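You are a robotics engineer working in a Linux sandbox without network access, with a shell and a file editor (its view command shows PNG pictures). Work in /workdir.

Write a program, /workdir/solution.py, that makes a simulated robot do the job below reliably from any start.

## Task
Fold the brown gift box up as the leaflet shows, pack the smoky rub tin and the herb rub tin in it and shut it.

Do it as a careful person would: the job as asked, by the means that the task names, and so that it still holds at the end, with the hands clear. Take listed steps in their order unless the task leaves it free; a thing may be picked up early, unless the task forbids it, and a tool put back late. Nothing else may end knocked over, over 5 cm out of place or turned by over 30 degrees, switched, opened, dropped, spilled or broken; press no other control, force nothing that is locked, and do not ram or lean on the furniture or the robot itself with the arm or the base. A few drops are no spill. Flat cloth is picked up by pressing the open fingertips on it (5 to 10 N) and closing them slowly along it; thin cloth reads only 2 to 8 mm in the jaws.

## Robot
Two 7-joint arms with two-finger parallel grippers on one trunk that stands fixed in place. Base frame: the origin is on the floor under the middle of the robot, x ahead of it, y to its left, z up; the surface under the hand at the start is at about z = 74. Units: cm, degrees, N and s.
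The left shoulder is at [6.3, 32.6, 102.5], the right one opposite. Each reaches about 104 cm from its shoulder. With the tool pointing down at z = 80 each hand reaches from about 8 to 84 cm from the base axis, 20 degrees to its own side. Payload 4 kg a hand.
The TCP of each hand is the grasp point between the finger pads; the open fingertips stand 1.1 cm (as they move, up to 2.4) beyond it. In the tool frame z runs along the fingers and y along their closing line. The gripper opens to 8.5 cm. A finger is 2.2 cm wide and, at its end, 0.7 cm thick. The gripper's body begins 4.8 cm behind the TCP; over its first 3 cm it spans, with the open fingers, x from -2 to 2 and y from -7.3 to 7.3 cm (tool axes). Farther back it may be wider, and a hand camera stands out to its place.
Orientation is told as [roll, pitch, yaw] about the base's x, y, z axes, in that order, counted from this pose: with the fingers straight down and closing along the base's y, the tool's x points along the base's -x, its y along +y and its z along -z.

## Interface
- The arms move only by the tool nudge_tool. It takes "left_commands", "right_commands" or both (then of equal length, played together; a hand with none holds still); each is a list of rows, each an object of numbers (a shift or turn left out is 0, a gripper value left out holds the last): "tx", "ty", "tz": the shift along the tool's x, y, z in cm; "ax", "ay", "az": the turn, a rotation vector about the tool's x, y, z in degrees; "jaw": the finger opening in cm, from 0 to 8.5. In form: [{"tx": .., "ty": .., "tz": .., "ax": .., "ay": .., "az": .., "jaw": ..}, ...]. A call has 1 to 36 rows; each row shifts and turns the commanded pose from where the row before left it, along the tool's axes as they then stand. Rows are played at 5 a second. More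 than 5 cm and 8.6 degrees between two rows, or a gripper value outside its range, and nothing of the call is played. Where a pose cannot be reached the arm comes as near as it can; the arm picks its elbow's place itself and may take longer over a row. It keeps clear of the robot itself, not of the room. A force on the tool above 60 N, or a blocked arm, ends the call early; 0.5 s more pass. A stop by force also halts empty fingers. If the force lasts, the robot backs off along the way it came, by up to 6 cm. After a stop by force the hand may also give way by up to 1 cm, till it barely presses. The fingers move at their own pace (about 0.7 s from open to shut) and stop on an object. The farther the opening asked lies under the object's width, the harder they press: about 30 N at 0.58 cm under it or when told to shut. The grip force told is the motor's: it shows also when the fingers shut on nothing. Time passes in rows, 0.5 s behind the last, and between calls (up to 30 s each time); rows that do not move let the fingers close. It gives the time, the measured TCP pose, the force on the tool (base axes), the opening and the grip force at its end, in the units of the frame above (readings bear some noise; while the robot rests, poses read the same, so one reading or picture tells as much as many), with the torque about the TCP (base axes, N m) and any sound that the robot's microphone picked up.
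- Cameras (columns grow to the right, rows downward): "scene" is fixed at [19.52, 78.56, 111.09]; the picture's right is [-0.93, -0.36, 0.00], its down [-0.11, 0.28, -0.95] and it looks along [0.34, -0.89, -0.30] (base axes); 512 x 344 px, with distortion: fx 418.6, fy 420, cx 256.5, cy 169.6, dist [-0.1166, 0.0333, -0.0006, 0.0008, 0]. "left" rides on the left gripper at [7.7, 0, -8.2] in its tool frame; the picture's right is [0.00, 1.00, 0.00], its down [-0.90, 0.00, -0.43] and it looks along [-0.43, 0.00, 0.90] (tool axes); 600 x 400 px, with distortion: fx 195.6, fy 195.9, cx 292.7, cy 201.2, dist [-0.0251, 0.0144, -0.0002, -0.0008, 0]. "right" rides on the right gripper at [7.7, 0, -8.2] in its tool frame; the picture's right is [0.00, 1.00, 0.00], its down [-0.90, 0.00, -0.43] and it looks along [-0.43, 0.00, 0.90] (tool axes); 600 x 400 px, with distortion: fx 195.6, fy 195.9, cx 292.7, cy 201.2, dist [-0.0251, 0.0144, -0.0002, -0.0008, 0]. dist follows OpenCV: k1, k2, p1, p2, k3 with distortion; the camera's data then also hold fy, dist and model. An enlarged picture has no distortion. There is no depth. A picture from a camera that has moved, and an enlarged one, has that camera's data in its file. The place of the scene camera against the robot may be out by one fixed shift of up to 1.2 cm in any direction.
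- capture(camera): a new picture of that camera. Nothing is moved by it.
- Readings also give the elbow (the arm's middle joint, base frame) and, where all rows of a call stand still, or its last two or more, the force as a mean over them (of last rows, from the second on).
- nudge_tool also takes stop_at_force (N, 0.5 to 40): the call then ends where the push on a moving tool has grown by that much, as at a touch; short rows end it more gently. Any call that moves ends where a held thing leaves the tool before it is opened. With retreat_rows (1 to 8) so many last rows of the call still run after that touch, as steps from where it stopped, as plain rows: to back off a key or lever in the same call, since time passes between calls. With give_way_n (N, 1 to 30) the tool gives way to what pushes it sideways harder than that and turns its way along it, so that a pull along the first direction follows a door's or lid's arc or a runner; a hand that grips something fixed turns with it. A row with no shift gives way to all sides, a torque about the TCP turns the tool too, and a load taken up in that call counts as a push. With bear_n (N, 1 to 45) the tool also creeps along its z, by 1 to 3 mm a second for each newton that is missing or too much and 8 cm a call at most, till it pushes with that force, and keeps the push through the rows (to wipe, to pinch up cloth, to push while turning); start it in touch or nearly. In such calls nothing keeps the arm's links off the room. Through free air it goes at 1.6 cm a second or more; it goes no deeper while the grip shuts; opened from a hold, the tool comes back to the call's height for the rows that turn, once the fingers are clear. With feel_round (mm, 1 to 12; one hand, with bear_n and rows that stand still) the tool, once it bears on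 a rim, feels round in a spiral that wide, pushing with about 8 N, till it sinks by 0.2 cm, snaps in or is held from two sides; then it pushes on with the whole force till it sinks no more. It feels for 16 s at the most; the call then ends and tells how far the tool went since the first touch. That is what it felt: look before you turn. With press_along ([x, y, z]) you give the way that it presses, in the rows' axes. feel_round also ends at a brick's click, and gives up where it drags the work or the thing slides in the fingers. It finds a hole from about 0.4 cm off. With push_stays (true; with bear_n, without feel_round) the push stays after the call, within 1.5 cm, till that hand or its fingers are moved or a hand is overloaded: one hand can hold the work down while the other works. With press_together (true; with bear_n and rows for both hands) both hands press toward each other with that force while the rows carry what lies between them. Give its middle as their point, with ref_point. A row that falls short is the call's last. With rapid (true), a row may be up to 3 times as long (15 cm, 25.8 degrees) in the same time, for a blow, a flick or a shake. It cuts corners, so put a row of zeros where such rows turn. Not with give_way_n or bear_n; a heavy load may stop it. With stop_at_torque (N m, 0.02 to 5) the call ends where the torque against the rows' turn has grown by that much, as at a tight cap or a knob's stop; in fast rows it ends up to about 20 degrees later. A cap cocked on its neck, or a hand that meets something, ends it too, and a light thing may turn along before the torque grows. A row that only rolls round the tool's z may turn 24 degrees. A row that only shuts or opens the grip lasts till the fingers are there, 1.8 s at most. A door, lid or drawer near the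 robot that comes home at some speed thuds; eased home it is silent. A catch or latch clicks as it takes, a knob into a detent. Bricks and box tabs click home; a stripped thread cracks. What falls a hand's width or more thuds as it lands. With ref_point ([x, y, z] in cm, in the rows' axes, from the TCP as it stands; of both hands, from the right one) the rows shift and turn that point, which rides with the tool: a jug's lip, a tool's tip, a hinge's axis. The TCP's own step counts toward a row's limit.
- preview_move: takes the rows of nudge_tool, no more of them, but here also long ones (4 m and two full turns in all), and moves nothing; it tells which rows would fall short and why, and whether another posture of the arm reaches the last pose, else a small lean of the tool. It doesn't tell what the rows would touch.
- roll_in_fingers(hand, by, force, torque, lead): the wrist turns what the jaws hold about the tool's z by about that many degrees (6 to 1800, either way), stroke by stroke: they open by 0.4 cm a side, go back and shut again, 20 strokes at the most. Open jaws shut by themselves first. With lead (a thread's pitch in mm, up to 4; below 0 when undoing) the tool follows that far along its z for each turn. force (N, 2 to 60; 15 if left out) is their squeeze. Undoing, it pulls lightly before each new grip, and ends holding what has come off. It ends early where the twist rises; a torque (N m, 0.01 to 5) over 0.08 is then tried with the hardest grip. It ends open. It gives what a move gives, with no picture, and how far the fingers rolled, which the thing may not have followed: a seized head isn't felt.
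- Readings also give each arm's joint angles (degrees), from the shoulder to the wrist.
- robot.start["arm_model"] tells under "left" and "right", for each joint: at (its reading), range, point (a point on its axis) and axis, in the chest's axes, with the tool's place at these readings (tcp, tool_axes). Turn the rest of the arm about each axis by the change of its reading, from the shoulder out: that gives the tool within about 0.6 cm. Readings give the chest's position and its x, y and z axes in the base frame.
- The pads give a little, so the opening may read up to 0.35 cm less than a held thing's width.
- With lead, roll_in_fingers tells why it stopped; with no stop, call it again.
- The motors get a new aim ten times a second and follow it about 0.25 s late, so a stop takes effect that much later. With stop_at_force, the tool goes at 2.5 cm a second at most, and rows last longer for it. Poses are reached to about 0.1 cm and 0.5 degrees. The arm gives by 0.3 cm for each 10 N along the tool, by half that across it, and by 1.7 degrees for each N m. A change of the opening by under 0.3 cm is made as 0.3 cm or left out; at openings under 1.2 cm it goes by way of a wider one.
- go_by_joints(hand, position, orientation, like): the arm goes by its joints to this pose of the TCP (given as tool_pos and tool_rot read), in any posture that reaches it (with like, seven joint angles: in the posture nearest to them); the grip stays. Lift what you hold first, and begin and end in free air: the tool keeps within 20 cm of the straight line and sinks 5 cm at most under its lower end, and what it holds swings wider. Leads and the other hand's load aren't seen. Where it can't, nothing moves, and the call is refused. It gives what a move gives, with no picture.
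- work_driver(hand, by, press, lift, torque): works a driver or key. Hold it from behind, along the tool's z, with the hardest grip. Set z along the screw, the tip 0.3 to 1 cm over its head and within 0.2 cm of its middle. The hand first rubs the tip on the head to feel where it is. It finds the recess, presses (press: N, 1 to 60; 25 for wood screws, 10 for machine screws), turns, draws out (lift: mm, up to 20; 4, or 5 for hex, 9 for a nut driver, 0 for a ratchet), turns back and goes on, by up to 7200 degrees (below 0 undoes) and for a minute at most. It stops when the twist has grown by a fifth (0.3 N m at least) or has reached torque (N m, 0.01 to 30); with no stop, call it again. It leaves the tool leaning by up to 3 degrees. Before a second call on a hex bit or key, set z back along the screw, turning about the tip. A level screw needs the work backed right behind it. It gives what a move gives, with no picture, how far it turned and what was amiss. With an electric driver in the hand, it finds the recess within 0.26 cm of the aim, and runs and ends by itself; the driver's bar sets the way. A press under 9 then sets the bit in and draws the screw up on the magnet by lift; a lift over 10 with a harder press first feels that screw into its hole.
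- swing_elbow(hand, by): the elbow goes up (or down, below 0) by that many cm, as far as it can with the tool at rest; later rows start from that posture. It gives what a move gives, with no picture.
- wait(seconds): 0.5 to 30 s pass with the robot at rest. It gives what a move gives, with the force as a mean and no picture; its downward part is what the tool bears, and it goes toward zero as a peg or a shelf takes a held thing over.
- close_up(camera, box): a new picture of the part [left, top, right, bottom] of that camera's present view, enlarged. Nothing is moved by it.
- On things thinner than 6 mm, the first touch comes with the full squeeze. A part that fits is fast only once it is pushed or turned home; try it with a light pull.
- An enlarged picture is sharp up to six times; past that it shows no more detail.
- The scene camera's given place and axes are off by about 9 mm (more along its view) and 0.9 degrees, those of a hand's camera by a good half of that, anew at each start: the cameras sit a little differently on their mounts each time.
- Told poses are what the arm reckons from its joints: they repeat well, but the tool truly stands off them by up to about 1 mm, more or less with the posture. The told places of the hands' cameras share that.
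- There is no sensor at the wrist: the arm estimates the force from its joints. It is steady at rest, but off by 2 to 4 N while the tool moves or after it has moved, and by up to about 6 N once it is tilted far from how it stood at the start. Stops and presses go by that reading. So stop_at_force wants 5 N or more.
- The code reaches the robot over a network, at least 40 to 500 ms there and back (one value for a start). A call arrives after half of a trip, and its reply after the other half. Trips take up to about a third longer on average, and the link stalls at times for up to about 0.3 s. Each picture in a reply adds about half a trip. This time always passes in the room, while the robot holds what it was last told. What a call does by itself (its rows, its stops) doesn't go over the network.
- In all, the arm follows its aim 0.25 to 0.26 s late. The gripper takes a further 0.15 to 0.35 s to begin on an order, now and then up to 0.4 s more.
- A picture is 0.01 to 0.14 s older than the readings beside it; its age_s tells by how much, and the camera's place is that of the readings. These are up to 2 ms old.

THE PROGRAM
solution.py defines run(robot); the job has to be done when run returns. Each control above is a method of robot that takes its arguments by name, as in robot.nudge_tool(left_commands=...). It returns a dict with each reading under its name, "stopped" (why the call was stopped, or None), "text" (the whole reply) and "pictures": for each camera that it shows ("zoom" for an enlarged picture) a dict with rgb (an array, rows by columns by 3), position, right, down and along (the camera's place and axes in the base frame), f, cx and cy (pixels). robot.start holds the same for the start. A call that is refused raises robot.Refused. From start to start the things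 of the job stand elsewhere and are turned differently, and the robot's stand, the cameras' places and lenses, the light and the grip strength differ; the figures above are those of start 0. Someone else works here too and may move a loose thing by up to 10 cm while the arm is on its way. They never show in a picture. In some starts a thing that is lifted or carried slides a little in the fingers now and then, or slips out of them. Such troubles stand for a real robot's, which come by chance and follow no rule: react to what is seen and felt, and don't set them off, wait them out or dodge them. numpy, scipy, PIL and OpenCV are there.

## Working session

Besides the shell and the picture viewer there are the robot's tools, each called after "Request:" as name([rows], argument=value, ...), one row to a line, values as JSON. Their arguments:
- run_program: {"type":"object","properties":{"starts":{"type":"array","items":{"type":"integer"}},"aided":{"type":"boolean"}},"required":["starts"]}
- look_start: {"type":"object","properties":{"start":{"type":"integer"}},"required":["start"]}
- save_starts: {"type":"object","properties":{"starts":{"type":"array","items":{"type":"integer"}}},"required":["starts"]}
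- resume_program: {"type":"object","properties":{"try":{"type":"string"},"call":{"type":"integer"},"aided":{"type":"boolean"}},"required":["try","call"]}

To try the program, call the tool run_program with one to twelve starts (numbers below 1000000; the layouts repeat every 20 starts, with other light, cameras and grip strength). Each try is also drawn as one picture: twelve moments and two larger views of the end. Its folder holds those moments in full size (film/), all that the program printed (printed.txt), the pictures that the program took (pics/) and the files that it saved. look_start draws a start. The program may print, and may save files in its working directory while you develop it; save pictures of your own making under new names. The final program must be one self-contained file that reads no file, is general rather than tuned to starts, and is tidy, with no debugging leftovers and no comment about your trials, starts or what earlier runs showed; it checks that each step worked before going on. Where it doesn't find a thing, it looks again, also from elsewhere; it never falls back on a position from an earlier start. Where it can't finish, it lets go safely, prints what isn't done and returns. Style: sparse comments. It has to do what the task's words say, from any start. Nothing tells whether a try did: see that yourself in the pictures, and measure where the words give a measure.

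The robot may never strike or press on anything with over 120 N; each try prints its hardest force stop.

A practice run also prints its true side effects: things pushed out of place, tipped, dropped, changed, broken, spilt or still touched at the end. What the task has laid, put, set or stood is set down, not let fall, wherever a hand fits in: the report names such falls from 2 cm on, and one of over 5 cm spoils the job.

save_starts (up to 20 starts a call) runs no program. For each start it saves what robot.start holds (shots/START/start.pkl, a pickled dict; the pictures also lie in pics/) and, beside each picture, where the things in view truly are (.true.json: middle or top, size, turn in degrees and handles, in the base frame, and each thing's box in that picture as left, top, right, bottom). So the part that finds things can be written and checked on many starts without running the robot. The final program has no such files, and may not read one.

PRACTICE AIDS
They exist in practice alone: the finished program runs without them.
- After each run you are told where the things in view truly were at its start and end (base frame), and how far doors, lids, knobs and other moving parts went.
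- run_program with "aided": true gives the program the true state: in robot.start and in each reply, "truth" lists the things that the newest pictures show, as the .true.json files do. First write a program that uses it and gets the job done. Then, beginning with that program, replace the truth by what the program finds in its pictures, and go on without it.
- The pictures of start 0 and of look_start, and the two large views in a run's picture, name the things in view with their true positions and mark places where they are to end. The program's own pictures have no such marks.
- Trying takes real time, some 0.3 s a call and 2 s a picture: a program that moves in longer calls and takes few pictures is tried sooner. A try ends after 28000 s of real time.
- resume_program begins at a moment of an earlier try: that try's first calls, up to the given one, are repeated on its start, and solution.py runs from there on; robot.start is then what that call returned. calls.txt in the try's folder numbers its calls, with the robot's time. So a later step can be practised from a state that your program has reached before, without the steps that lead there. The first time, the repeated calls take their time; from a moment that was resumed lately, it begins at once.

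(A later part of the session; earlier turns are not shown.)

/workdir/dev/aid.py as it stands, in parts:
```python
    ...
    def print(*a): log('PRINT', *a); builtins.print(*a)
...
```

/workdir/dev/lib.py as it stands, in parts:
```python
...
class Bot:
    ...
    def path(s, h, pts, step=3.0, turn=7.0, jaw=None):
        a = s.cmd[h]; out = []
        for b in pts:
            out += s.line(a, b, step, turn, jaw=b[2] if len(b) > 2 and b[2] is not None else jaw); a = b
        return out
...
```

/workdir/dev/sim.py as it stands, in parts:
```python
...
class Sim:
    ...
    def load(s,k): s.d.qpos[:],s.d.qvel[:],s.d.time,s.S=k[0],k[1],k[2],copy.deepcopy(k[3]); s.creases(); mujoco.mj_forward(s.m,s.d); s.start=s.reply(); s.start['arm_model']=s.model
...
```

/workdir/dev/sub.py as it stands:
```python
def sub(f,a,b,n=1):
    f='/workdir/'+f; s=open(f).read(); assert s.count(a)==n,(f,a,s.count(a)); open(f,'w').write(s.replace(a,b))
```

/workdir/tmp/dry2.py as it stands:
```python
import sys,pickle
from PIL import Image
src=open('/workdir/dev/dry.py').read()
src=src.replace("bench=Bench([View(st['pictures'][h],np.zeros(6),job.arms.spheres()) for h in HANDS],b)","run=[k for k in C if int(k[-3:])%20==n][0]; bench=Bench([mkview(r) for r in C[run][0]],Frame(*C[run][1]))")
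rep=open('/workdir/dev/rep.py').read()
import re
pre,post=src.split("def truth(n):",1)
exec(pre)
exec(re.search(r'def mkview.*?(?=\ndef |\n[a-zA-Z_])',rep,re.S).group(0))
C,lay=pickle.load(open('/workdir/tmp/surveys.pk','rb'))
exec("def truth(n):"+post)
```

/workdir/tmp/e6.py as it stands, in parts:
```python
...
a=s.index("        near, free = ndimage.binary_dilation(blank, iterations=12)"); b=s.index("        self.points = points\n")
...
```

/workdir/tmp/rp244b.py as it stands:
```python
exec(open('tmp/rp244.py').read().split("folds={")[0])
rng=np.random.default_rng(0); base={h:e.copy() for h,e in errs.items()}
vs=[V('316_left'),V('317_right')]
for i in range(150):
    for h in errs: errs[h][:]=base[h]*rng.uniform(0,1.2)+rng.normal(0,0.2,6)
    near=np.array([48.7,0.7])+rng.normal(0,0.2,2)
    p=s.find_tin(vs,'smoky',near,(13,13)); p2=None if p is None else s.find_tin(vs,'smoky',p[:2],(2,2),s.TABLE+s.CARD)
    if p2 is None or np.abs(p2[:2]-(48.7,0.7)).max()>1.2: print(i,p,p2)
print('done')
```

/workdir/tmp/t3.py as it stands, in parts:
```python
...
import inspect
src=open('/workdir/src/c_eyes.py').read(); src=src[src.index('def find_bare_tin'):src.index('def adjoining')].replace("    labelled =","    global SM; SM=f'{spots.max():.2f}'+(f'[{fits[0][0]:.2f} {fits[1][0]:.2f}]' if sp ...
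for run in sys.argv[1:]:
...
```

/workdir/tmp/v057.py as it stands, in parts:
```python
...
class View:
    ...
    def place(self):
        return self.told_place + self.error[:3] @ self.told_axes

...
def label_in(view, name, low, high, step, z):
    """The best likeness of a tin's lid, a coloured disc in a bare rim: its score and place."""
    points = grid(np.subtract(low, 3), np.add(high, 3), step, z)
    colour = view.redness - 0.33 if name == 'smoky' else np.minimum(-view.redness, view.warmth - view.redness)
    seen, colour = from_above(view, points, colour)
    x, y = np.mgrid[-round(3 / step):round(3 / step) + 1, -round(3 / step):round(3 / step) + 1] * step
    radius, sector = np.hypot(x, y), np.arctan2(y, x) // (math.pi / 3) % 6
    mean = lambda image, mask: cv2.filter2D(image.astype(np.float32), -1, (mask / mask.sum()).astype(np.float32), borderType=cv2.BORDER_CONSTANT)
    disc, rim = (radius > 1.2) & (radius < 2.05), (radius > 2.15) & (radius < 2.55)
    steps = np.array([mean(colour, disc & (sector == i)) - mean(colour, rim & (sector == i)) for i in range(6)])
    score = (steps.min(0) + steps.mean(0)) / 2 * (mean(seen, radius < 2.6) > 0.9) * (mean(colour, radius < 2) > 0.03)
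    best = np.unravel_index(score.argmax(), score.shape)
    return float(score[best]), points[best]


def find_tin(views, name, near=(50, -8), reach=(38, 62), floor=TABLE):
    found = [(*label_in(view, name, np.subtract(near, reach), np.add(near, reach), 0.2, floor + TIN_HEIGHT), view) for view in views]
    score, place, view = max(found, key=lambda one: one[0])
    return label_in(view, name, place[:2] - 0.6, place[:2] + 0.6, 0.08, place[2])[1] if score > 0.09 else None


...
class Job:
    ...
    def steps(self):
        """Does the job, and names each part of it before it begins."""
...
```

View /workdir/tmp/a.png

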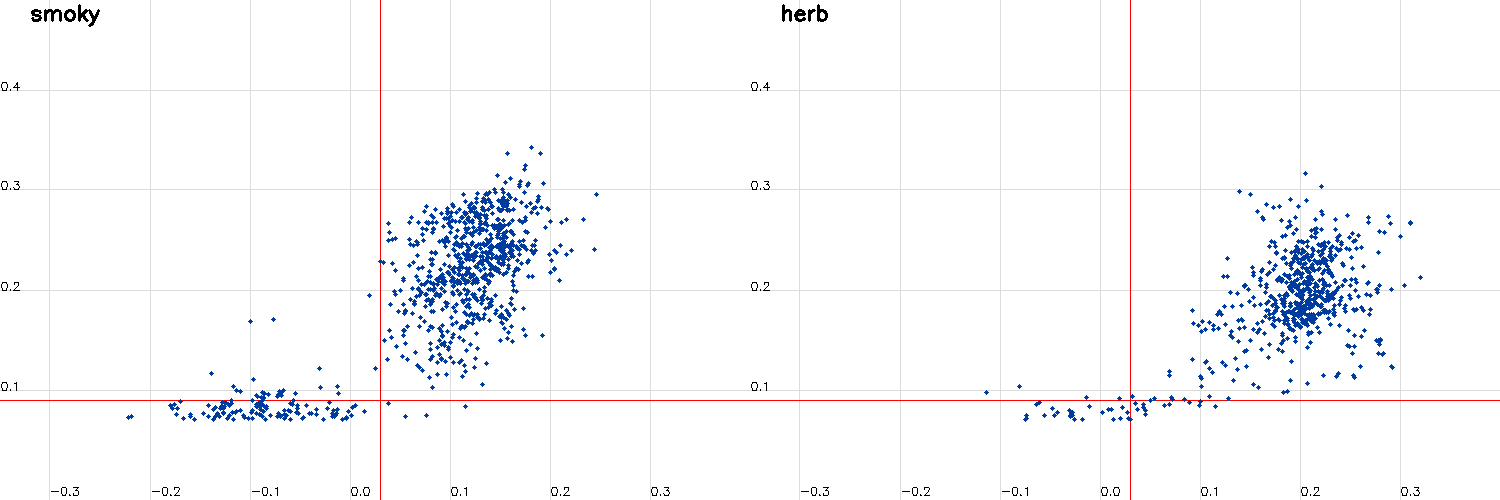

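```bash
cd /workdir && export OMP_NUM_THREADS=1 && python3 - <<'E'
import sys; sys.path.insert(0,'dev')
from sub import sub
sub('src/c_eyes.py',"""    score = (steps.min(0) + steps.mean(0)) / 2 * (mean(seen, radius < 2.6) > 0.9) * (mean(colour, radius < 2) > 0.03)
""","""    paleness = np.maximum(0.04 - mean(colour, radius < 2), 0)
    score = ((steps.min(0) + steps.mean(0)) / 2 - 1.5 * paleness) * (mean(seen, radius < 2.6) > 0.9)
""")
sub('src/c_eyes.py',"""    return label_in(view, name, place[:2] - 0.6, place[:2] + 0.6, 0.08, place[2])[1] if score > 0.09 else None
""","""    if score < 0.09:
        return None
    score, exact = label_in(view, name, place[:2] - 0.6, place[:2] + 0.6, 0.08, place[2])
    return exact if score > 0.06 else place
""")
E
cat src/*.py > solution.py; python3 -m py_compile solution.py; rm -rf __pycache__; diff solution.py tmp/v057.py; python3 tmp/rp244b.py | tail -5
python3 - <<'E'
import pickle,numpy as np
out=pickle.load(open('/workdir/tmp/gate.pk','rb'))
for n in ('smoky','herb'):
    for p,d in out:
        old=[r for r in d[n] if r[0]>0.09 and r[1]>0.03]; new=[r for r in d[n] if r[0]-1.5*max(0.04-r[1],0)>0.09]
        if len(old)!=len(new) or len(new)>1: print(n,p,[(round(r[0],3),round(r[1],3),r[4]) for r in old],[(round(r[0],3),round(r[1],3),r[4]) for r in new])
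print([(p.split('/')[1],p.split('/')[-1],round(r[0],3),round(r[1],3),r[4]) for p,d in out for r in d['herb'] if 0.09<r[0]<0.1 and r[1]>0.04])
E
cat tmp/m3.py; python3 tmp/m3.py runs/057_*
```

```text
626,627c626
<     paleness = np.maximum(0.04 - mean(colour, radius < 2), 0)
<     score = ((steps.min(0) + steps.mean(0)) / 2 - 1.5 * paleness) * (mean(seen, radius < 2.6) > 0.9)
---
>     score = (steps.min(0) + steps.mean(0)) / 2 * (mean(seen, radius < 2.6) > 0.9) * (mean(colour, radius < 2) > 0.03)
635,638c634
<     if score < 0.09:
<         return None
<     score, exact = label_in(view, name, place[:2] - 0.6, place[:2] + 0.6, 0.08, place[2])
<     return exact if score > 0.06 else place
---
>     return label_in(view, name, place[:2] - 0.6, place[:2] + 0.6, 0.08, place[2])[1] if score > 0.09 else None
['000_left', '000_right', '005_left', '006_right', '010_left', '011_right', '016_left', '018_left', '032_left', '033_right']
Frame(x=np.float64(45.731929925411784), y=np.float64(-3.98220924824859), yaw=np.float64(-39.614468554197614), z=74.0, side=1) {'left': array([-0.00576332, -0.13581493,  0.74912018,  0.0639752 ,  0.00711955,
       -0.77774806]), 'right': array([ 0.04477809, -0.04971304, -0.05580084, -0.3568262 ,  0.17474058,
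       -0.20878977])}
done
smoky runs/049_start212/pics/005_left.png [] [(0.195, 0.02, [44.8, 32.8])]
smoky runs/057_start249/pics/014_left.png [] [(0.121, 0.025, [55.6, 13.6])]
herb runs/049_start205/pics/211_left.png [(0.093, 0.032, [35.2, -24.4])] []
[('041_start198', '039_right.png', 0.091, 0.072, [50.2, -40.4]), ('041_start198', '068_right.png', 0.091, 0.085, [60.6, -40.6]), ('048_start204', '242_right.png', 0.098, 0.188, [34.0, -26.2]), ('048_start204', '299_right.png', 0.097, 0.184, [34.0, -26.0]), ('048_start211', '322_right.png', 0.092, 0.054, [62.6, -28.2]), ('049_start216', '310_right.png', 0.093, 0.11, [36.4, -43.4]), ('049_start219', '262_right.png', 0.092, 0.129, [35.4, -43.4]), ('057_start251', '012_right.png', 0.092, 0.072, [61.8, -29.4])]
import sys,glob,json,cv2,numpy as np
ims=[]
for d in sys.argv[1:]:
    pics=sorted(p for p in glob.glob(d+'/pics/*_left.png'))
    top=[p for p in pics if json.load(open(p[:-3]+'json'))['along'][2]<-0.97]
    row=[]
    for p in (top[-3],top[-1]):
        im=cv2.imread(p)[40:240,190:430]; cv2.putText(im,d[-3:],(3,15),0,0.5,(0,0,255),2); row.append(im)
    ims.append(np.hstack(row))
while len(ims)%3: ims.append(ims[0]*0)
cv2.imwrite('tmp/a.png',np.vstack([np.hstack(ims[i:i+3]) for i in range(0,len(ims),3)]))
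```

View /workdir/tmp/a.png

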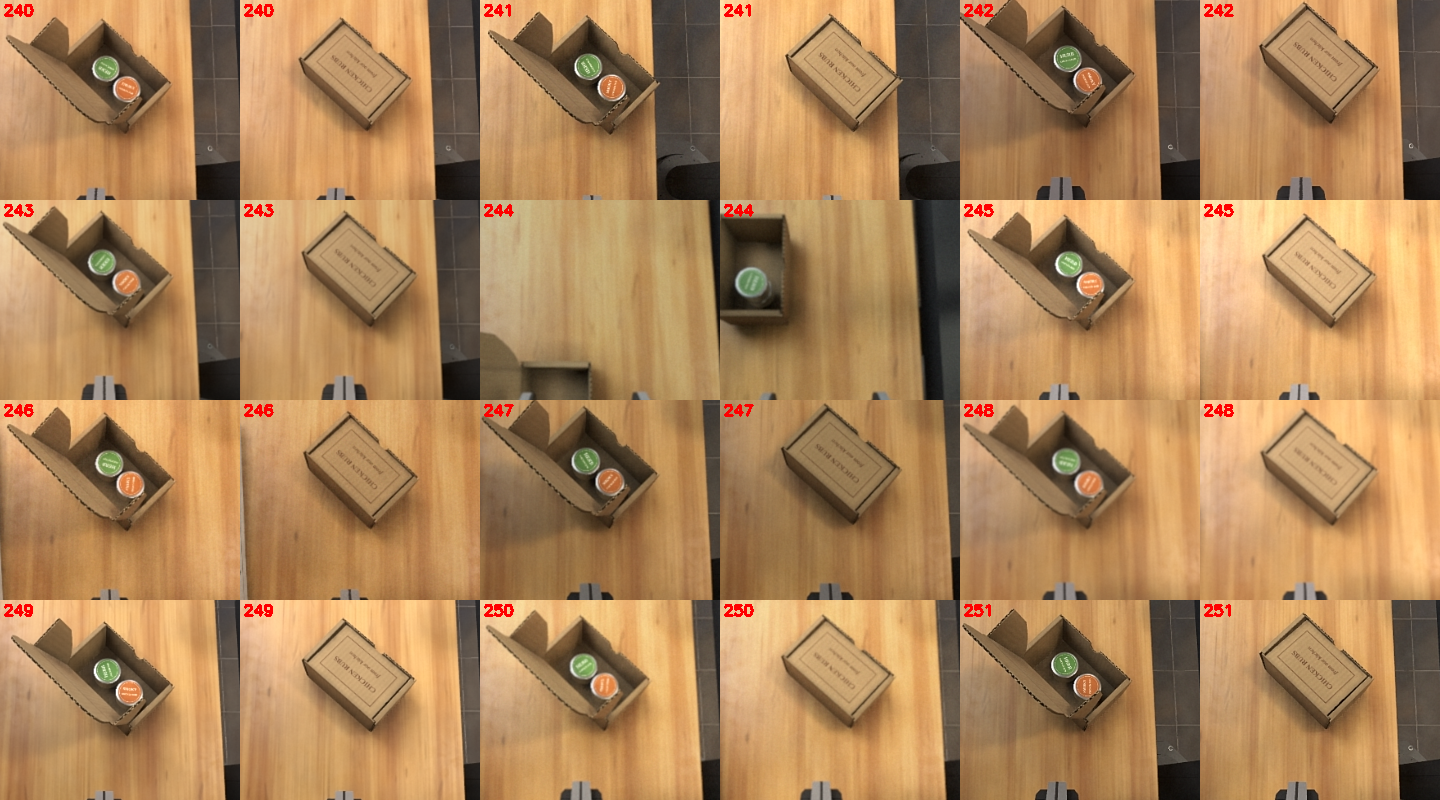

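```bash
cd /workdir && export OMP_NUM_THREADS=1 && cat > tmp/m4.py <<'E'
import sys,glob,json,cv2,numpy as np
ims=[]
for d in sys.argv[1:]:
    pics=sorted(p for p in glob.glob(d+'/pics/*.png') if 'scene' not in p)
    for p in pics:
        j=json.load(open(p[:-3]+'json'))
        if -0.95<j['along'][2]<-0.75 and j['position'][2]<99 and p.endswith('left.png') and abs(j['right'][2])<0.03 and 0.5<abs(j['right'][0])<0.9:
            im=cv2.imread(p); cv2.putText(im,d[-3:]+' '+p.split('/')[-1][:3]+str(np.round(j['position'])),(5,20),0,0.7,(0,0,255),2); ims.append(cv2.resize(im,(390,260),interpolation=cv2.INTER_AREA))
print(len(ims))
while len(ims)%4: ims.append(ims[0]*0)
cv2.imwrite('tmp/a.png',np.vstack([np.hstack(ims[i:i+4]) for i in range(0,len(ims),4)]))
E
python3 tmp/m4.py runs/057_start245 runs/057_start251
```

```text
10
```

View /workdir/tmp/a.png

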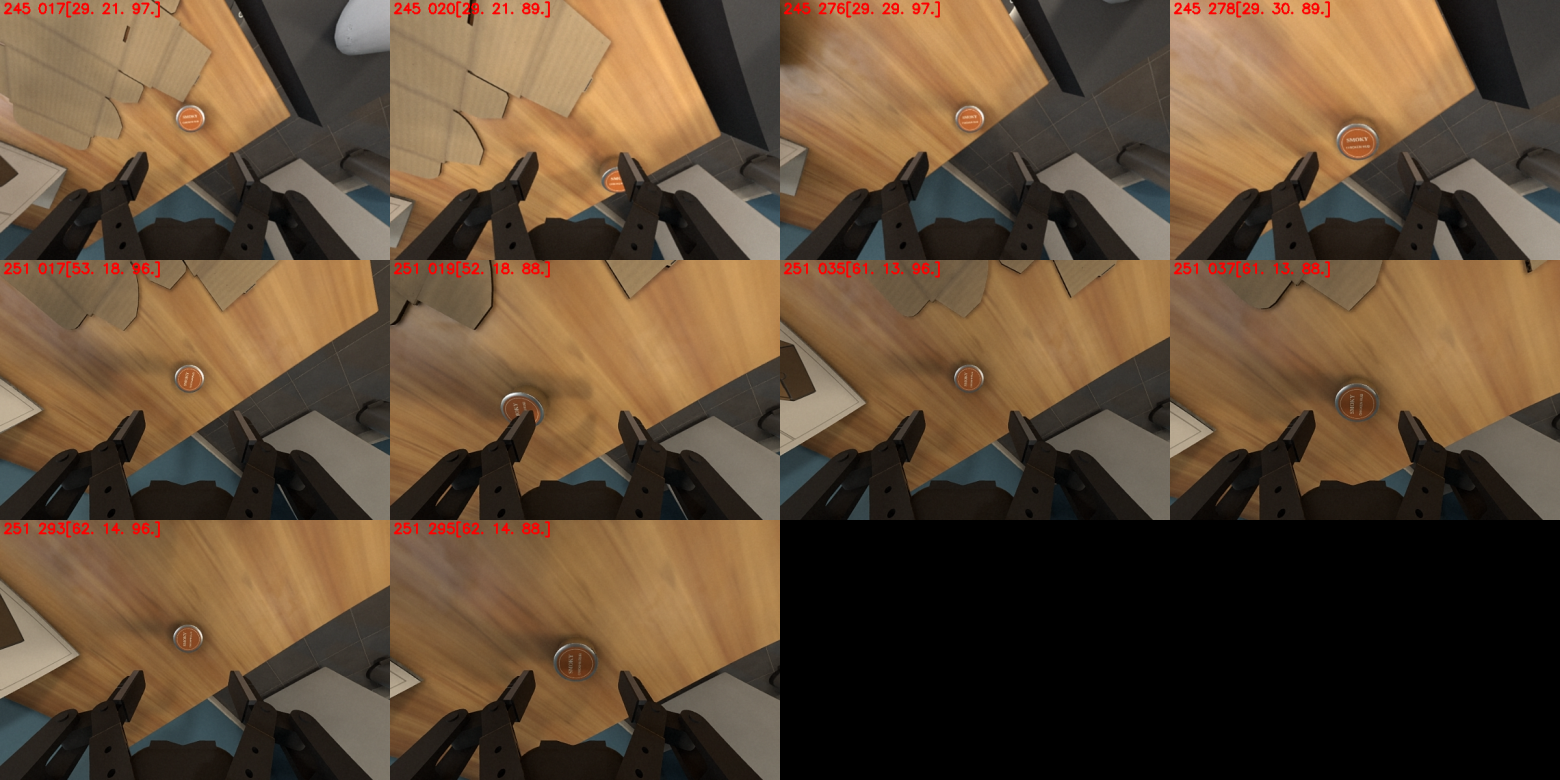

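```bash
cd /workdir && cp solution.py tmp/v058.py && OMP_NUM_THREADS=1 timeout 500 python3 tmp/dry2.py 3 2>&1 | tail -3
```

```text
3 824s sw9 ('r', [44, -4], [48, -2], [46, -21], 'r') 
```

Request:
run_program(starts=[252,253,254,255,256,257,258,259,260,261,262,264])

```text
start 252: the program ran to its end; ended at 894 s after 355 calls; force stops 0; side effects: none; picture: runs/058_start252/film.png
truly, at the start (base frame, cm): brown gift box middle [49.8, 5.1, 74.1], turned -15.0 degrees; smoky rub tin middle [44.5, 33.3, 75.2], turned -65.0 degrees; brown gift box inside top [49.9, 5.4, 74.3], turned -15.0 degrees; herb rub tin middle [43.2, -19.2, 75.2], turned 67.0 degrees; brown gift box tuck flap middle [55.6, 27.3, 74.1], turned to -0.0 degrees (shut 90.0, open 0.0); brown gift box lid middle [53.7, 20.2, 74.1], turned to -0.0 degrees (shut 90.0, open 0.0); brown gift box left lid wing middle [44.8, 22.6, 74.1], turned to 0.0 degrees (shut 90.0, open 0.0); brown gift box right lid wing middle [62.6, 17.9, 74.1], turned to 0.0 degrees (shut 90.0, open 0.0); brown gift box right front ear middle [57.7, -5.0, 74.1], turned to -0.0 degrees (shut 90.0, open 0.0); brown gift box front wall middle [47.8, -2.6, 74.1], turned to 0.0 degrees (shut 90.0, open 0.0); brown gift box back wall middle [51.8, 12.7, 74.1], turned to -0.0 degrees (shut 90.0, open 0.0); brown gift box left back ear middle [41.8, 15.1, 74.1], turned to 0.0 degrees (shut 90.0, open 0.0); brown gift box right back ear middle [61.6, 10.0, 74.1], turned to 0.0 degrees (shut 90.0, open 0.0); brown gift box right outer wall middle [60.5, 2.3, 74.1], turned to -0.0 degrees (shut 90.0, open 0.0); brown gift box right wall top middle [63.5, 1.5, 74.1], turned to -0.0 degrees (shut 90.0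, open 0.0); brown gift box left front ear middle [37.9, 0.1, 74.1], turned to -0.0 degrees (shut 90.0, open 0.0)
truly, at the end (base frame, cm): brown gift box right wall top middle [51.6, -26.5, 79.7], turned to 83.0 degrees (shut 90.0, open 0.0); brown gift box right lid wing middle [51.1, -25.9, 77.4], turned to 88.9 degrees (shut 90.0, open 0.0); brown gift box right outer wall middle [51.8, -26.8, 76.9], turned to 89.5 degrees (shut 90.0, open 0.0); brown gift box right inner wall middle [51.3, -26.3, 77.1], turned to 96.2 degrees (shut 90.0, open 0.0); brown gift box lid middle [45.8, -21.0, 79.4], turned to 91.3 degrees (shut 90.0, open 0.0); brown gift box front wall middle [42.2, -24.8, 76.9], turned to 89.2 degrees (shut 90.0, open 0.0); brown gift box tuck flap middle [42.4, -24.6, 76.8], turned to 88.2 degrees (shut 90.0, open 0.0); brown gift box left wall top middle [39.9, -15.5, 79.7], turned to 83.4 degrees (shut 90.0, open 0.0); brown gift box left lid wing middle [40.5, -16.0, 77.4], turned to 88.9 degrees (shut 90.0, open 0.0); brown gift box back wall middle [49.3, -17.3, 76.9], turned to 91.3 degrees (shut 90.0, open 0.0); brown gift box left outer wall middle [39.7, -15.3, 76.9], turned to 89.5 degrees (shut 90.0, open 0.0); brown gift box left inner wall middle [40.2, -15.8, 77.1], turned to 95.8 degrees (shut 90.0, open 0.0); gift box leaflet middle [80.9, 13.9, 87.3], turned -77.0 degrees
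truly, parts that move: brown gift box tuck flap turns from 90 (shut) to 0 (open) degrees: -0 at the start, -6.3 to 111.9 on the way, 88.2 at the end; brown gift box lid turns from 90 (shut) to 0 (open) degrees: -0 at the start, -64.2 to 91.4 on the way, 91.3 at the end; brown gift box left lid wing turns from 90 (shut) to 0 (open) degrees: 0 at the start, 0 to 170.6 on the way, 88.9 at the end; brown gift box right lid wing turns from 90 (shut) to 0 (open) degrees: 0 at the start, 0 to 172 on the way, 88.9 at the end; brown gift box right front ear turns from 90 (shut) to 0 (open) degrees: -0 at the start, -0.1 to 156.3 on the way, 89.4 at the end; brown gift box front wall turns from 90 (shut) to 0 (open) degrees: 0 at the start, 0 to 123.2 on the way, 89.2 at the end; brown gift box back wall turns from 90 (shut) to 0 (open) degrees: -0 at the start, -0 to 163.8 on the way, 91.3 at the end; brown gift box left back ear turns from 90 (shut) to 0 (open) degrees: 0 at the start, -78.8 to 161.6 on the way, 89.5 at the end

start 253: the program ran to its end; ended at 904 s after 377 calls; force stops 0; side effects: none; picture: runs/058_start253/film.png
truly, at the start (base frame, cm): brown gift box middle [37.8, 0.3, 74.1], turned -161.0 degrees; smoky rub tin middle [37.7, 16.8, 75.2], turned -68.0 degrees; brown gift box inside top [37.9, -0.1, 74.3], turned -161.0 degrees; herb rub tin middle [29.2, -41.2, 75.2], turned -3.0 degrees; brown gift box left inner wall middle [54.0, 5.9, 74.1], turned to -0.0 degrees (shut 90.0, open 0.0); brown gift box left front ear middle [44.9, 10.9, 74.1], turned to -0.0 degrees (shut 90.0, open 0.0); brown gift box left wall top middle [51.2, 4.9, 74.1], turned to -0.0 degrees (shut 90.0, open 0.0); brown gift box left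 outer wall middle [48.2, 3.9, 74.1], turned to -0.0 degrees (shut 90.0, open 0.0); gift box leaflet middle [71.7, -4.2, 87.3], turned -93.0 degrees; brown gift box left back ear middle [50.0, -3.7, 74.1], turned to 0.0 degrees (shut 90.0, open 0.0); brown gift box front wall middle [35.2, 7.7, 74.1], turned to 0.0 degrees (shut 90.0, open 0.0); brown gift box tuck flap middle [45.3, -21.5, 74.1], turned to -0.0 degrees (shut 90.0, open 0.0); brown gift box back wall middle [40.3, -7.2, 74.1], turned to -0.0 degrees (shut 90.0, open 0.0); brown gift box lid middle [42.9, -14.5, 74.1], turned to -0.0 degrees (shut 90.0, open 0.0); brown gift box left lid wing middle [51.6, -11.6, 74.1], turned to 0.0 degrees (shut 90.0, open 0.0); brown gift box right lid wing middle [34.2, -17.6, 74.1], turned to 0.0 degrees (shut 90.0, open 0.0)
truly, at the end (base frame, cm): brown gift box right wall top middle [51.7, -18.1, 79.7], turned to 82.1 degrees (shut 90.0, open 0.0); brown gift box right lid wing middle [51.2, -17.6, 77.4], turned to 88.9 degrees (shut 90.0, open 0.0); brown gift box right inner wall middle [51.4, -17.9, 77.1], turned to 97.1 degrees (shut 90.0, open 0.0); brown gift box right outer wall middle [51.9, -18.4, 76.9], turned to 89.5 degrees (shut 90.0, open 0.0); brown gift box lid middle [45.8, -12.7, 79.4], turned to 91.3 degrees (shut 90.0, open 0.0); brown gift box front wall middle [42.3, -16.5, 76.9], turned to 89.1 degrees (shut 90.0, open 0.0); brown gift box tuck flap middle [42.5, -16.3, 76.8], turned to 88.2 degrees (shut 90.0, open 0.0); brown gift box left wall top middle [39.9, -7.3, 79.7], turned to 82.3 degrees (shut 90.0, open 0.0); brown gift box left lid wing middle [40.5, -7.7, 77.4], turned to 88.9 degrees (shut 90.0, open 0.0); brown gift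 box back wall middle [49.2, -9.0, 76.9], turned to 91.4 degrees (shut 90.0, open 0.0); brown gift box left inner wall middle [40.2, -7.5, 77.1], turned to 96.9 degrees (shut 90.0, open 0.0); brown gift box left outer wall middle [39.7, -7.0, 76.9], turned to 89.5 degrees (shut 90.0, open 0.0); gift box leaflet middle [71.8, -4.1, 87.3], turned -93.0 degrees
truly, parts that move: brown gift box left inner wall turns from 90 (shut) to 0 (open) degrees: -0 at the start, -0 to 110.9 on the way, 96.9 at the end; brown gift box left front ear turns from 90 (shut) to 0 (open) degrees: -0 at the start, -0.2 to 162.9 on the way, 89.4 at the end; brown gift box left wall top turns from 90 (shut) to 0 (open) degrees: -0 at the start, -0 to 99 on the way, 82.3 at the end; brown gift box left outer wall turns from 90 (shut) to 0 (open) degrees: -0 at the start, -0 to 90.4 on the way, 89.5 at the end; brown gift box left back ear turns from 90 (shut) to 0 (open) degrees: 0 at the start, -78.8 to 150.8 on the way, 89.5 at the end; brown gift box front wall turns from 90 (shut) to 0 (open) degrees: 0 at the start, 0 to 123.3 on the way, 89.1 at the end; brown gift box tuck flap turns from 90 (shut) to 0 (open) degrees: -0 at the start, -4.4 to 112.9 on the way, 88.2 at the end; brown gift box back wall turns from 90 (shut) to 0 (open) degrees: -0 at the start, -0 to 163.9 on the way, 91.4 at the end

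start 254: the program ran to its end; ended at 1028 s after 403 calls; force stops 0; side effects: none; picture: runs/058_start254/film.png
truly, at the start (base frame, cm): brown gift box middle [34.9, 15.3, 74.1], turned -124.0 degrees; smoky rub tin middle [27.2, 30.3, 75.2], turned 44.0 degrees; brown gift box inside top [35.2, 15.1, 74.3], turned -124.0 degrees; herb rub tin middle [38.5, -12.1, 75.2], turned 157.0 degrees; brown gift box right lid wing middle [42.8, -1.1, 74.1], turned to 0.0 degrees (shut 90.0, open 0.0); brown gift box tuck flap middle [54.0, 2.4, 74.1], turned to -0.0 degrees (shut 90.0, open 0.0); brown gift box lid middle [47.9, 6.5, 74.1], turned to -0.0 degrees (shut 90.0, open 0.0); brown gift box right back ear middle [35.6, 2.5, 74.1], turned to 0.0 degrees (shut 90.0, open 0.0); brown gift box back wall middle [41.5, 10.9, 74.1], turned to -0.0 degrees (shut 90.0, open 0.0); brown gift box right outer wall middle [28.7, 6.1, 74.1], turned to -0.0 degrees (shut 90.0, open 0.0); brown gift box left lid wing middle [53.0, 14.1, 74.1], turned to 0.0 degrees (shut 90.0, open 0.0); brown gift box right wall top middle [27.0, 3.5, 74.1], turned to -0.0 degrees (shut 90.0, open 0.0); brown gift box right inner wall middle [25.3, 1.0, 74.1], turned to -0.0 degrees (shut 90.0, open 0.0); brown gift box left inner wall middle [44.5, 29.5, 74.1], turned to -0.0 degrees (shut 90.0, open 0.0); brown gift box left wall top middle [42.8, 27.0, 74.1], turned to -0.0 degrees (shut 90.0, open 0.0); gift box leaflet middle [77.2, -2.3, 87.3], turned -83.0 degrees
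truly, at the end (base frame, cm): brown gift box right wall top middle [51.5, -26.1, 79.7], turned to 80.3 degrees (shut 90.0, open 0.0); brown gift box right lid wing middle [51.0, -25.6, 77.4], turned to 89.2 degrees (shut 90.0, open 0.0); brown gift box right inner wall middle [51.3, -25.9, 77.1], turned to 98.9 degrees (shut 90.0, open 0.0); brown gift box right outer wall middle [51.8, -26.4, 76.9], turned to 89.6 degrees (shut 90.0, open 0.0); brown gift box lid middle [45.7, -20.7, 79.4], turned to 91.5 degrees (shut 90.0, open 0.0); brown gift box front wall middle [42.1, -24.6, 76.9], turned to 89.3 degrees (shut 90.0, open 0.0); brown gift box tuck flap middle [42.3, -24.3, 76.8], turned to 88.0 degrees (shut 90.0, open 0.0); brown gift box left wall top middle [39.7, -15.3, 79.7], turned to 82.7 degrees (shut 90.0, open 0.0); brown gift box left lid wing middle [40.4, -15.8, 77.4], turned to 89.3 degrees (shut 90.0, open 0.0); brown gift box back wall middle [49.1, -17.0, 76.9], turned to 91.2 degrees (shut 90.0, open 0.0); brown gift box left inner wall middle [40.0, -15.6, 77.1], turned to 96.4 degrees (shut 90.0, open 0.0); brown gift box left outer wall middle [39.5, -15.1, 76.9], turned to 89.5 degrees (shut 90.0, open 0.0); gift box leaflet middle [77.2, -2.3, 87.3], turned -83.0 degrees
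truly, parts that move: brown gift box right lid wing turns from 90 (shut) to 0 (open) degrees: 0 at the start, 0 to 172 on the way, 89.2 at the end; brown gift box tuck flap turns from 90 (shut) to 0 (open) degrees: -0 at the start, -5.2 to 112.3 on the way, 88 at the end; brown gift box lid turns from 90 (shut) to 0 (open) degrees: -0 at the start, -65.6 to 91.5 on the way, 91.5 at the end; brown gift box right back ear turns from 90 (shut) to 0 (open) degrees: 0 at the start, -78.8 to 165.1 on the way, 89.5 at the end; brown gift box back wall turns from 90 (shut) to 0 (open) degrees: -0 at the start, -0 to 164.4 on the way, 91.2 at the end; brown gift box right outer wall turns from 90 (shut) to 0 (open) degrees: -0 at the start, -0 to 90.5 on the way, 89.6 at the end; brown gift box left lid wing turns from 90 (shut) to 0 (open) degrees: 0 at the start, 0 to 172 on the way, 89.3 at the end; brown gift box right wall top turns from 90 (shut) to 0 (open) degrees: -0 at the start, -0 to 92.6 on the way, 80.3 at the end
Trying again: the smoky rub tin is not in the fingers

start 255: the program ran to its end; ended at 942 s after 339 calls; force stops 0; side effects: none; picture: runs/058_start255/film.png
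truly, at the start (base frame, cm): brown gift box middle [56.6, 11.6, 74.1], turned -126.0 degrees; smoky rub tin middle [29.2, 16.6, 75.2], turned -115.0 degrees; brown gift box inside top [56.9, 11.4, 74.3], turned -126.0 degrees; herb rub tin middle [72.3, -23.8, 75.2], turned -10.0 degrees; brown gift box right inner wall middle [46.4, -2.2, 74.1], turned to -0.0 degrees (shut 90.0, open 0.0); brown gift box right back ear middle [56.7, -1.2, 74.1], turned to 0.0 degrees (shut 90.0, open 0.0); brown gift box right lid wing middle [63.8, -5.1, 74.1], turned to 0.0 degrees (shut 90.0, open 0.0); brown gift box right wall top middle [48.2, 0.2, 74.1], turned to -0.0 degrees (shut 90.0, open 0.0); brown gift box right outer wall middle [50.0, 2.7, 74.1], turned to -0.0 degrees (shut 90.0, open 0.0); brown gift box front wall middle [50.2, 16.3, 74.1], turned to 0.0 degrees (shut 90.0, open 0.0); brown gift box left front ear middle [56.4, 24.4, 74.1], turned to -0.0 degrees (shut 90.0, open 0.0); brown gift box left outer wall middle [63.2, 20.5, 74.1], turned to -0.0 degrees (shut 90.0, open 0.0); brown gift box right front ear middle [44.3, 8.0, 74.1], turned to -0.0 degrees (shut 90.0, open 0.0); brown gift box lid middle [69.2, 2.3, 74.1], turned to -0.0 degrees (shut 90.0, open 0.0); brown gift box left wall top middle [65.0, 23.0, 74.1], turned to -0.0 degrees (shut 90.0, open 0.0); brown gift box back wall middle [62.9, 6.9, 74.1], turned to -0.0 degrees (shut 90.0, open 0.0)
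truly, at the end (base frame, cm): brown gift box left wall top middle [51.5, 26.5, 79.7], turned to 83.1 degrees (shut 90.0, open 0.0); brown gift box left lid wing middle [50.9, 25.9, 77.4], turned to 90.0 degrees (shut 90.0, open 0.0); brown gift box left outer wall middle [51.7, 26.7, 76.9], turned to 89.5 degrees (shut 90.0, open 0.0); brown gift box left inner wall middle [51.2, 26.2, 77.1], turned to 96.1 degrees (shut 90.0, open 0.0); brown gift box lid middle [45.6, 21.0, 79.4], turned to 91.4 degrees (shut 90.0, open 0.0); brown gift box front wall middle [42.1, 24.9, 76.9], turned to 89.3 degrees (shut 90.0, open 0.0); brown gift box tuck flap middle [42.3, 24.7, 76.8], turned to 88.1 degrees (shut 90.0, open 0.0); brown gift box right wall top middle [39.6, 15.7, 79.7], turned to 80.6 degrees (shut 90.0, open 0.0); brown gift box back wall middle [49.0, 17.3, 76.9], turned to 91.2 degrees (shut 90.0, open 0.0); brown gift box right lid wing middle [40.3, 16.1, 77.4], turned to 88.9 degrees (shut 90.0, open 0.0); brown gift box right inner wall middle [39.9, 15.9, 77.1], turned to 98.6 degrees (shut 90.0, open 0.0); brown gift box right outer wall middle [39.4, 15.4, 76.9], turned to 89.6 degrees (shut 90.0, open 0.0); gift box leaflet middle [88.2, 28.8, 87.3], turned -45.0 degrees
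truly, parts that move: brown gift box right inner wall turns from 90 (shut) to 0 (open) degrees: -0 at the start, -0 to 110 on the way, 98.6 at the end; brown gift box right back ear turns from 90 (shut) to 0 (open) degrees: 0 at the start, -78.8 to 161 on the way, 89.5 at the end; brown gift box right lid wing turns from 90 (shut) to 0 (open) degrees: 0 at the start, 0 to 169.3 on the way, 88.9 at the end; brown gift box right wall top turns from 90 (shut) to 0 (open) degrees: -0 at the start, -0 to 89.9 on the way, 80.6 at the end; brown gift box right outer wall turns from 90 (shut) to 0 (open) degrees: -0 at the start, -0 to 90 on the way, 89.6 at the end; brown gift box front wall turns from 90 (shut) to 0 (open) degrees: 0 at the start, 0 to 123.4 on the way, 89.3 at the end; brown gift box left front ear turns from 90 (shut) to 0 (open) degrees: -0 at the start, -0.2 to 160.5 on the way, 89.4 at the end; brown gift box left outer wall turns from 90 (shut) to 0 (open) degrees: -0 at the start, -0 to 90.4 on the way, 89.5 at the end

start 256: the program ran to its end; ended at 908 s after 378 calls; force stops 0; side effects: none; picture: runs/058_start256/film.png
truly, at the start (base frame, cm): brown gift box middle [50.5, -6.4, 74.1], turned 146.0 degrees; smoky rub tin middle [39.7, 26.0, 75.2], turned 165.0 degrees; brown gift box inside top [50.3, -6.8, 74.3], turned 146.0 degrees; herb rub tin middle [36.9, -31.3, 75.2], turned 86.0 degrees; brown gift box right front ear middle [46.4, 5.7, 74.1], turned to -0.0 degrees (shut 90.0, open 0.0); brown gift box left lid wing middle [49.2, -24.6, 74.1], turned to 0.0 degrees (shut 90.0, open 0.0); brown gift box right wall top middle [38.8, 1.6, 74.1], turned to -0.0 degrees (shut 90.0, open 0.0); brown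 gift box right outer wall middle [41.3, -0.2, 74.1], turned to -0.0 degrees (shut 90.0, open 0.0); brown gift box left back ear middle [54.5, -18.6, 74.1], turned to 0.0 degrees (shut 90.0, open 0.0); brown gift box right inner wall middle [36.3, 3.3, 74.1], turned to -0.0 degrees (shut 90.0, open 0.0); brown gift box lid middle [41.6, -19.4, 74.1], turned to -0.0 degrees (shut 90.0, open 0.0); brown gift box back wall middle [46.0, -13.0, 74.1], turned to -0.0 degrees (shut 90.0, open 0.0); brown gift box front wall middle [54.9, 0.0, 74.1], turned to 0.0 degrees (shut 90.0, open 0.0); brown gift box tuck flap middle [37.5, -25.4, 74.1], turned to -0.0 degrees (shut 90.0, open 0.0); brown gift box left outer wall middle [59.6, -12.7, 74.1], turned to -0.0 degrees (shut 90.0, open 0.0); brown gift box right back ear middle [37.7, -7.1, 74.1], turned to 0.0 degrees (shut 90.0, open 0.0)
truly, at the end (base frame, cm): brown gift box right wall top middle [51.8, -26.1, 79.7], turned to 84.9 degrees (shut 90.0, open 0.0); brown gift box right lid wing middle [51.3, -25.5, 77.4], turned to 88.9 degrees (shut 90.0, open 0.0); brown gift box right outer wall middle [52.1, -26.3, 76.9], turned to 89.5 degrees (shut 90.0, open 0.0); brown gift box right inner wall middle [51.5, -25.9, 77.0], turned to 94.3 degrees (shut 90.0, open 0.0); brown gift box lid middle [45.9, -20.7, 79.4], turned to 91.4 degrees (shut 90.0, open 0.0); brown gift box front wall middle [42.4, -24.6, 76.9], turned to 89.2 degrees (shut 90.0, open 0.0); brown gift box tuck flap middle [42.6, -24.4, 76.8], turned to 88.1 degrees (shut 90.0, open 0.0); brown gift box left wall top middle [39.9, -15.4, 79.7], turned to 84.2 degrees (shut 90.0, open 0.0); brown gift box back wall middle [49.3, -17.0, 76.9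], turned to 91.2 degrees (shut 90.0, open 0.0); brown gift box left lid wing middle [40.5, -15.9, 77.4], turned to 88.9 degrees (shut 90.0, open 0.0); brown gift box left outer wall middle [39.6, -15.2, 76.9], turned to 89.5 degrees (shut 90.0, open 0.0); brown gift box left inner wall middle [40.2, -15.6, 77.1], turned to 95.0 degrees (shut 90.0, open 0.0)
truly, parts that move: brown gift box right front ear turns from 90 (shut) to 0 (open) degrees: -0 at the start, -0 to 152.8 on the way, 89.4 at the end; brown gift box left lid wing turns from 90 (shut) to 0 (open) degrees: 0 at the start, 0 to 172 on the way, 88.9 at the end; brown gift box right wall top turns from 90 (shut) to 0 (open) degrees: -0 at the start, -0 to 90.8 on the way, 84.9 at the end; brown gift box right outer wall turns from 90 (shut) to 0 (open) degrees: -0 at the start, -0 to 90.2 on the way, 89.5 at the end; brown gift box left back ear turns from 90 (shut) to 0 (open) degrees: 0 at the start, -78.8 to 154.6 on the way, 89.5 at the end; brown gift box right inner wall turns from 90 (shut) to 0 (open) degrees: -0 at the start, -0 to 110.1 on the way, 94.3 at the end; brown gift box lid turns from 90 (shut) to 0 (open) degrees: -0 at the start, -66.4 to 91.4 on the way, 91.4 at the end; brown gift box back wall turns from 90 (shut) to 0 (open) degrees: -0 at the start, -0 to 164.7 on the way, 91.2 at the end

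start 257: the program ran to its end; ended at 1020 s after 378 calls; force stops 0; side effects: none; picture: runs/058_start257/film.png
truly, at the start (base frame, cm): brown gift box middle [43.9, 5.0, 74.1], turned -88.0 degrees; smoky rub tin middle [46.6, 32.0, 75.2], turned -59.0 degrees; brown gift box inside top [44.3, 5.0, 74.3], turned -88.0 degrees; herb rub tin middle [39.4, -22.8, 75.2], turned -53.0 degrees; brown gift box left inner wall middle [43.3, 22.1, 74.1], turned to -0.0 degrees (shut 90.0, open 0.0); brown gift box left wall top middle [43.4, 19.2, 74.1], turned to -0.0 degrees (shut 90.0, open 0.0); brown gift box left outer wall middle [43.5, 16.1, 74.1], turned to -0.0 degrees (shut 90.0, open 0.0); brown gift box right inner wall middle [44.4, -12.2, 74.1], turned to -0.0 degrees (shut 90.0, open 0.0); brown gift box left back ear middle [51.3, 15.4, 74.1], turned to 0.0 degrees (shut 90.0, open 0.0); brown gift box right wall top middle [44.3, -9.2, 74.1], turned to -0.0 degrees (shut 90.0, open 0.0); brown gift box right outer wall middle [44.2, -6.1, 74.1], turned to -0.0 degrees (shut 90.0, open 0.0); brown gift box left front ear middle [35.8, 15.0, 74.1], turned to -0.0 degrees (shut 90.0, open 0.0); brown gift box right front ear middle [36.4, -5.5, 74.1], turned to -0.0 degrees (shut 90.0, open 0.0); brown gift box left lid wing middle [59.3, 14.6, 74.1], turned to 0.0 degrees (shut 90.0, open 0.0); brown gift box right back ear middle [51.9, -5.0, 74.1], turned to 0.0 degrees (shut 90.0, open 0.0); brown gift box back wall middle [51.8, 5.2, 74.1], turned to -0.0 degrees (shut 90.0, open 0.0)
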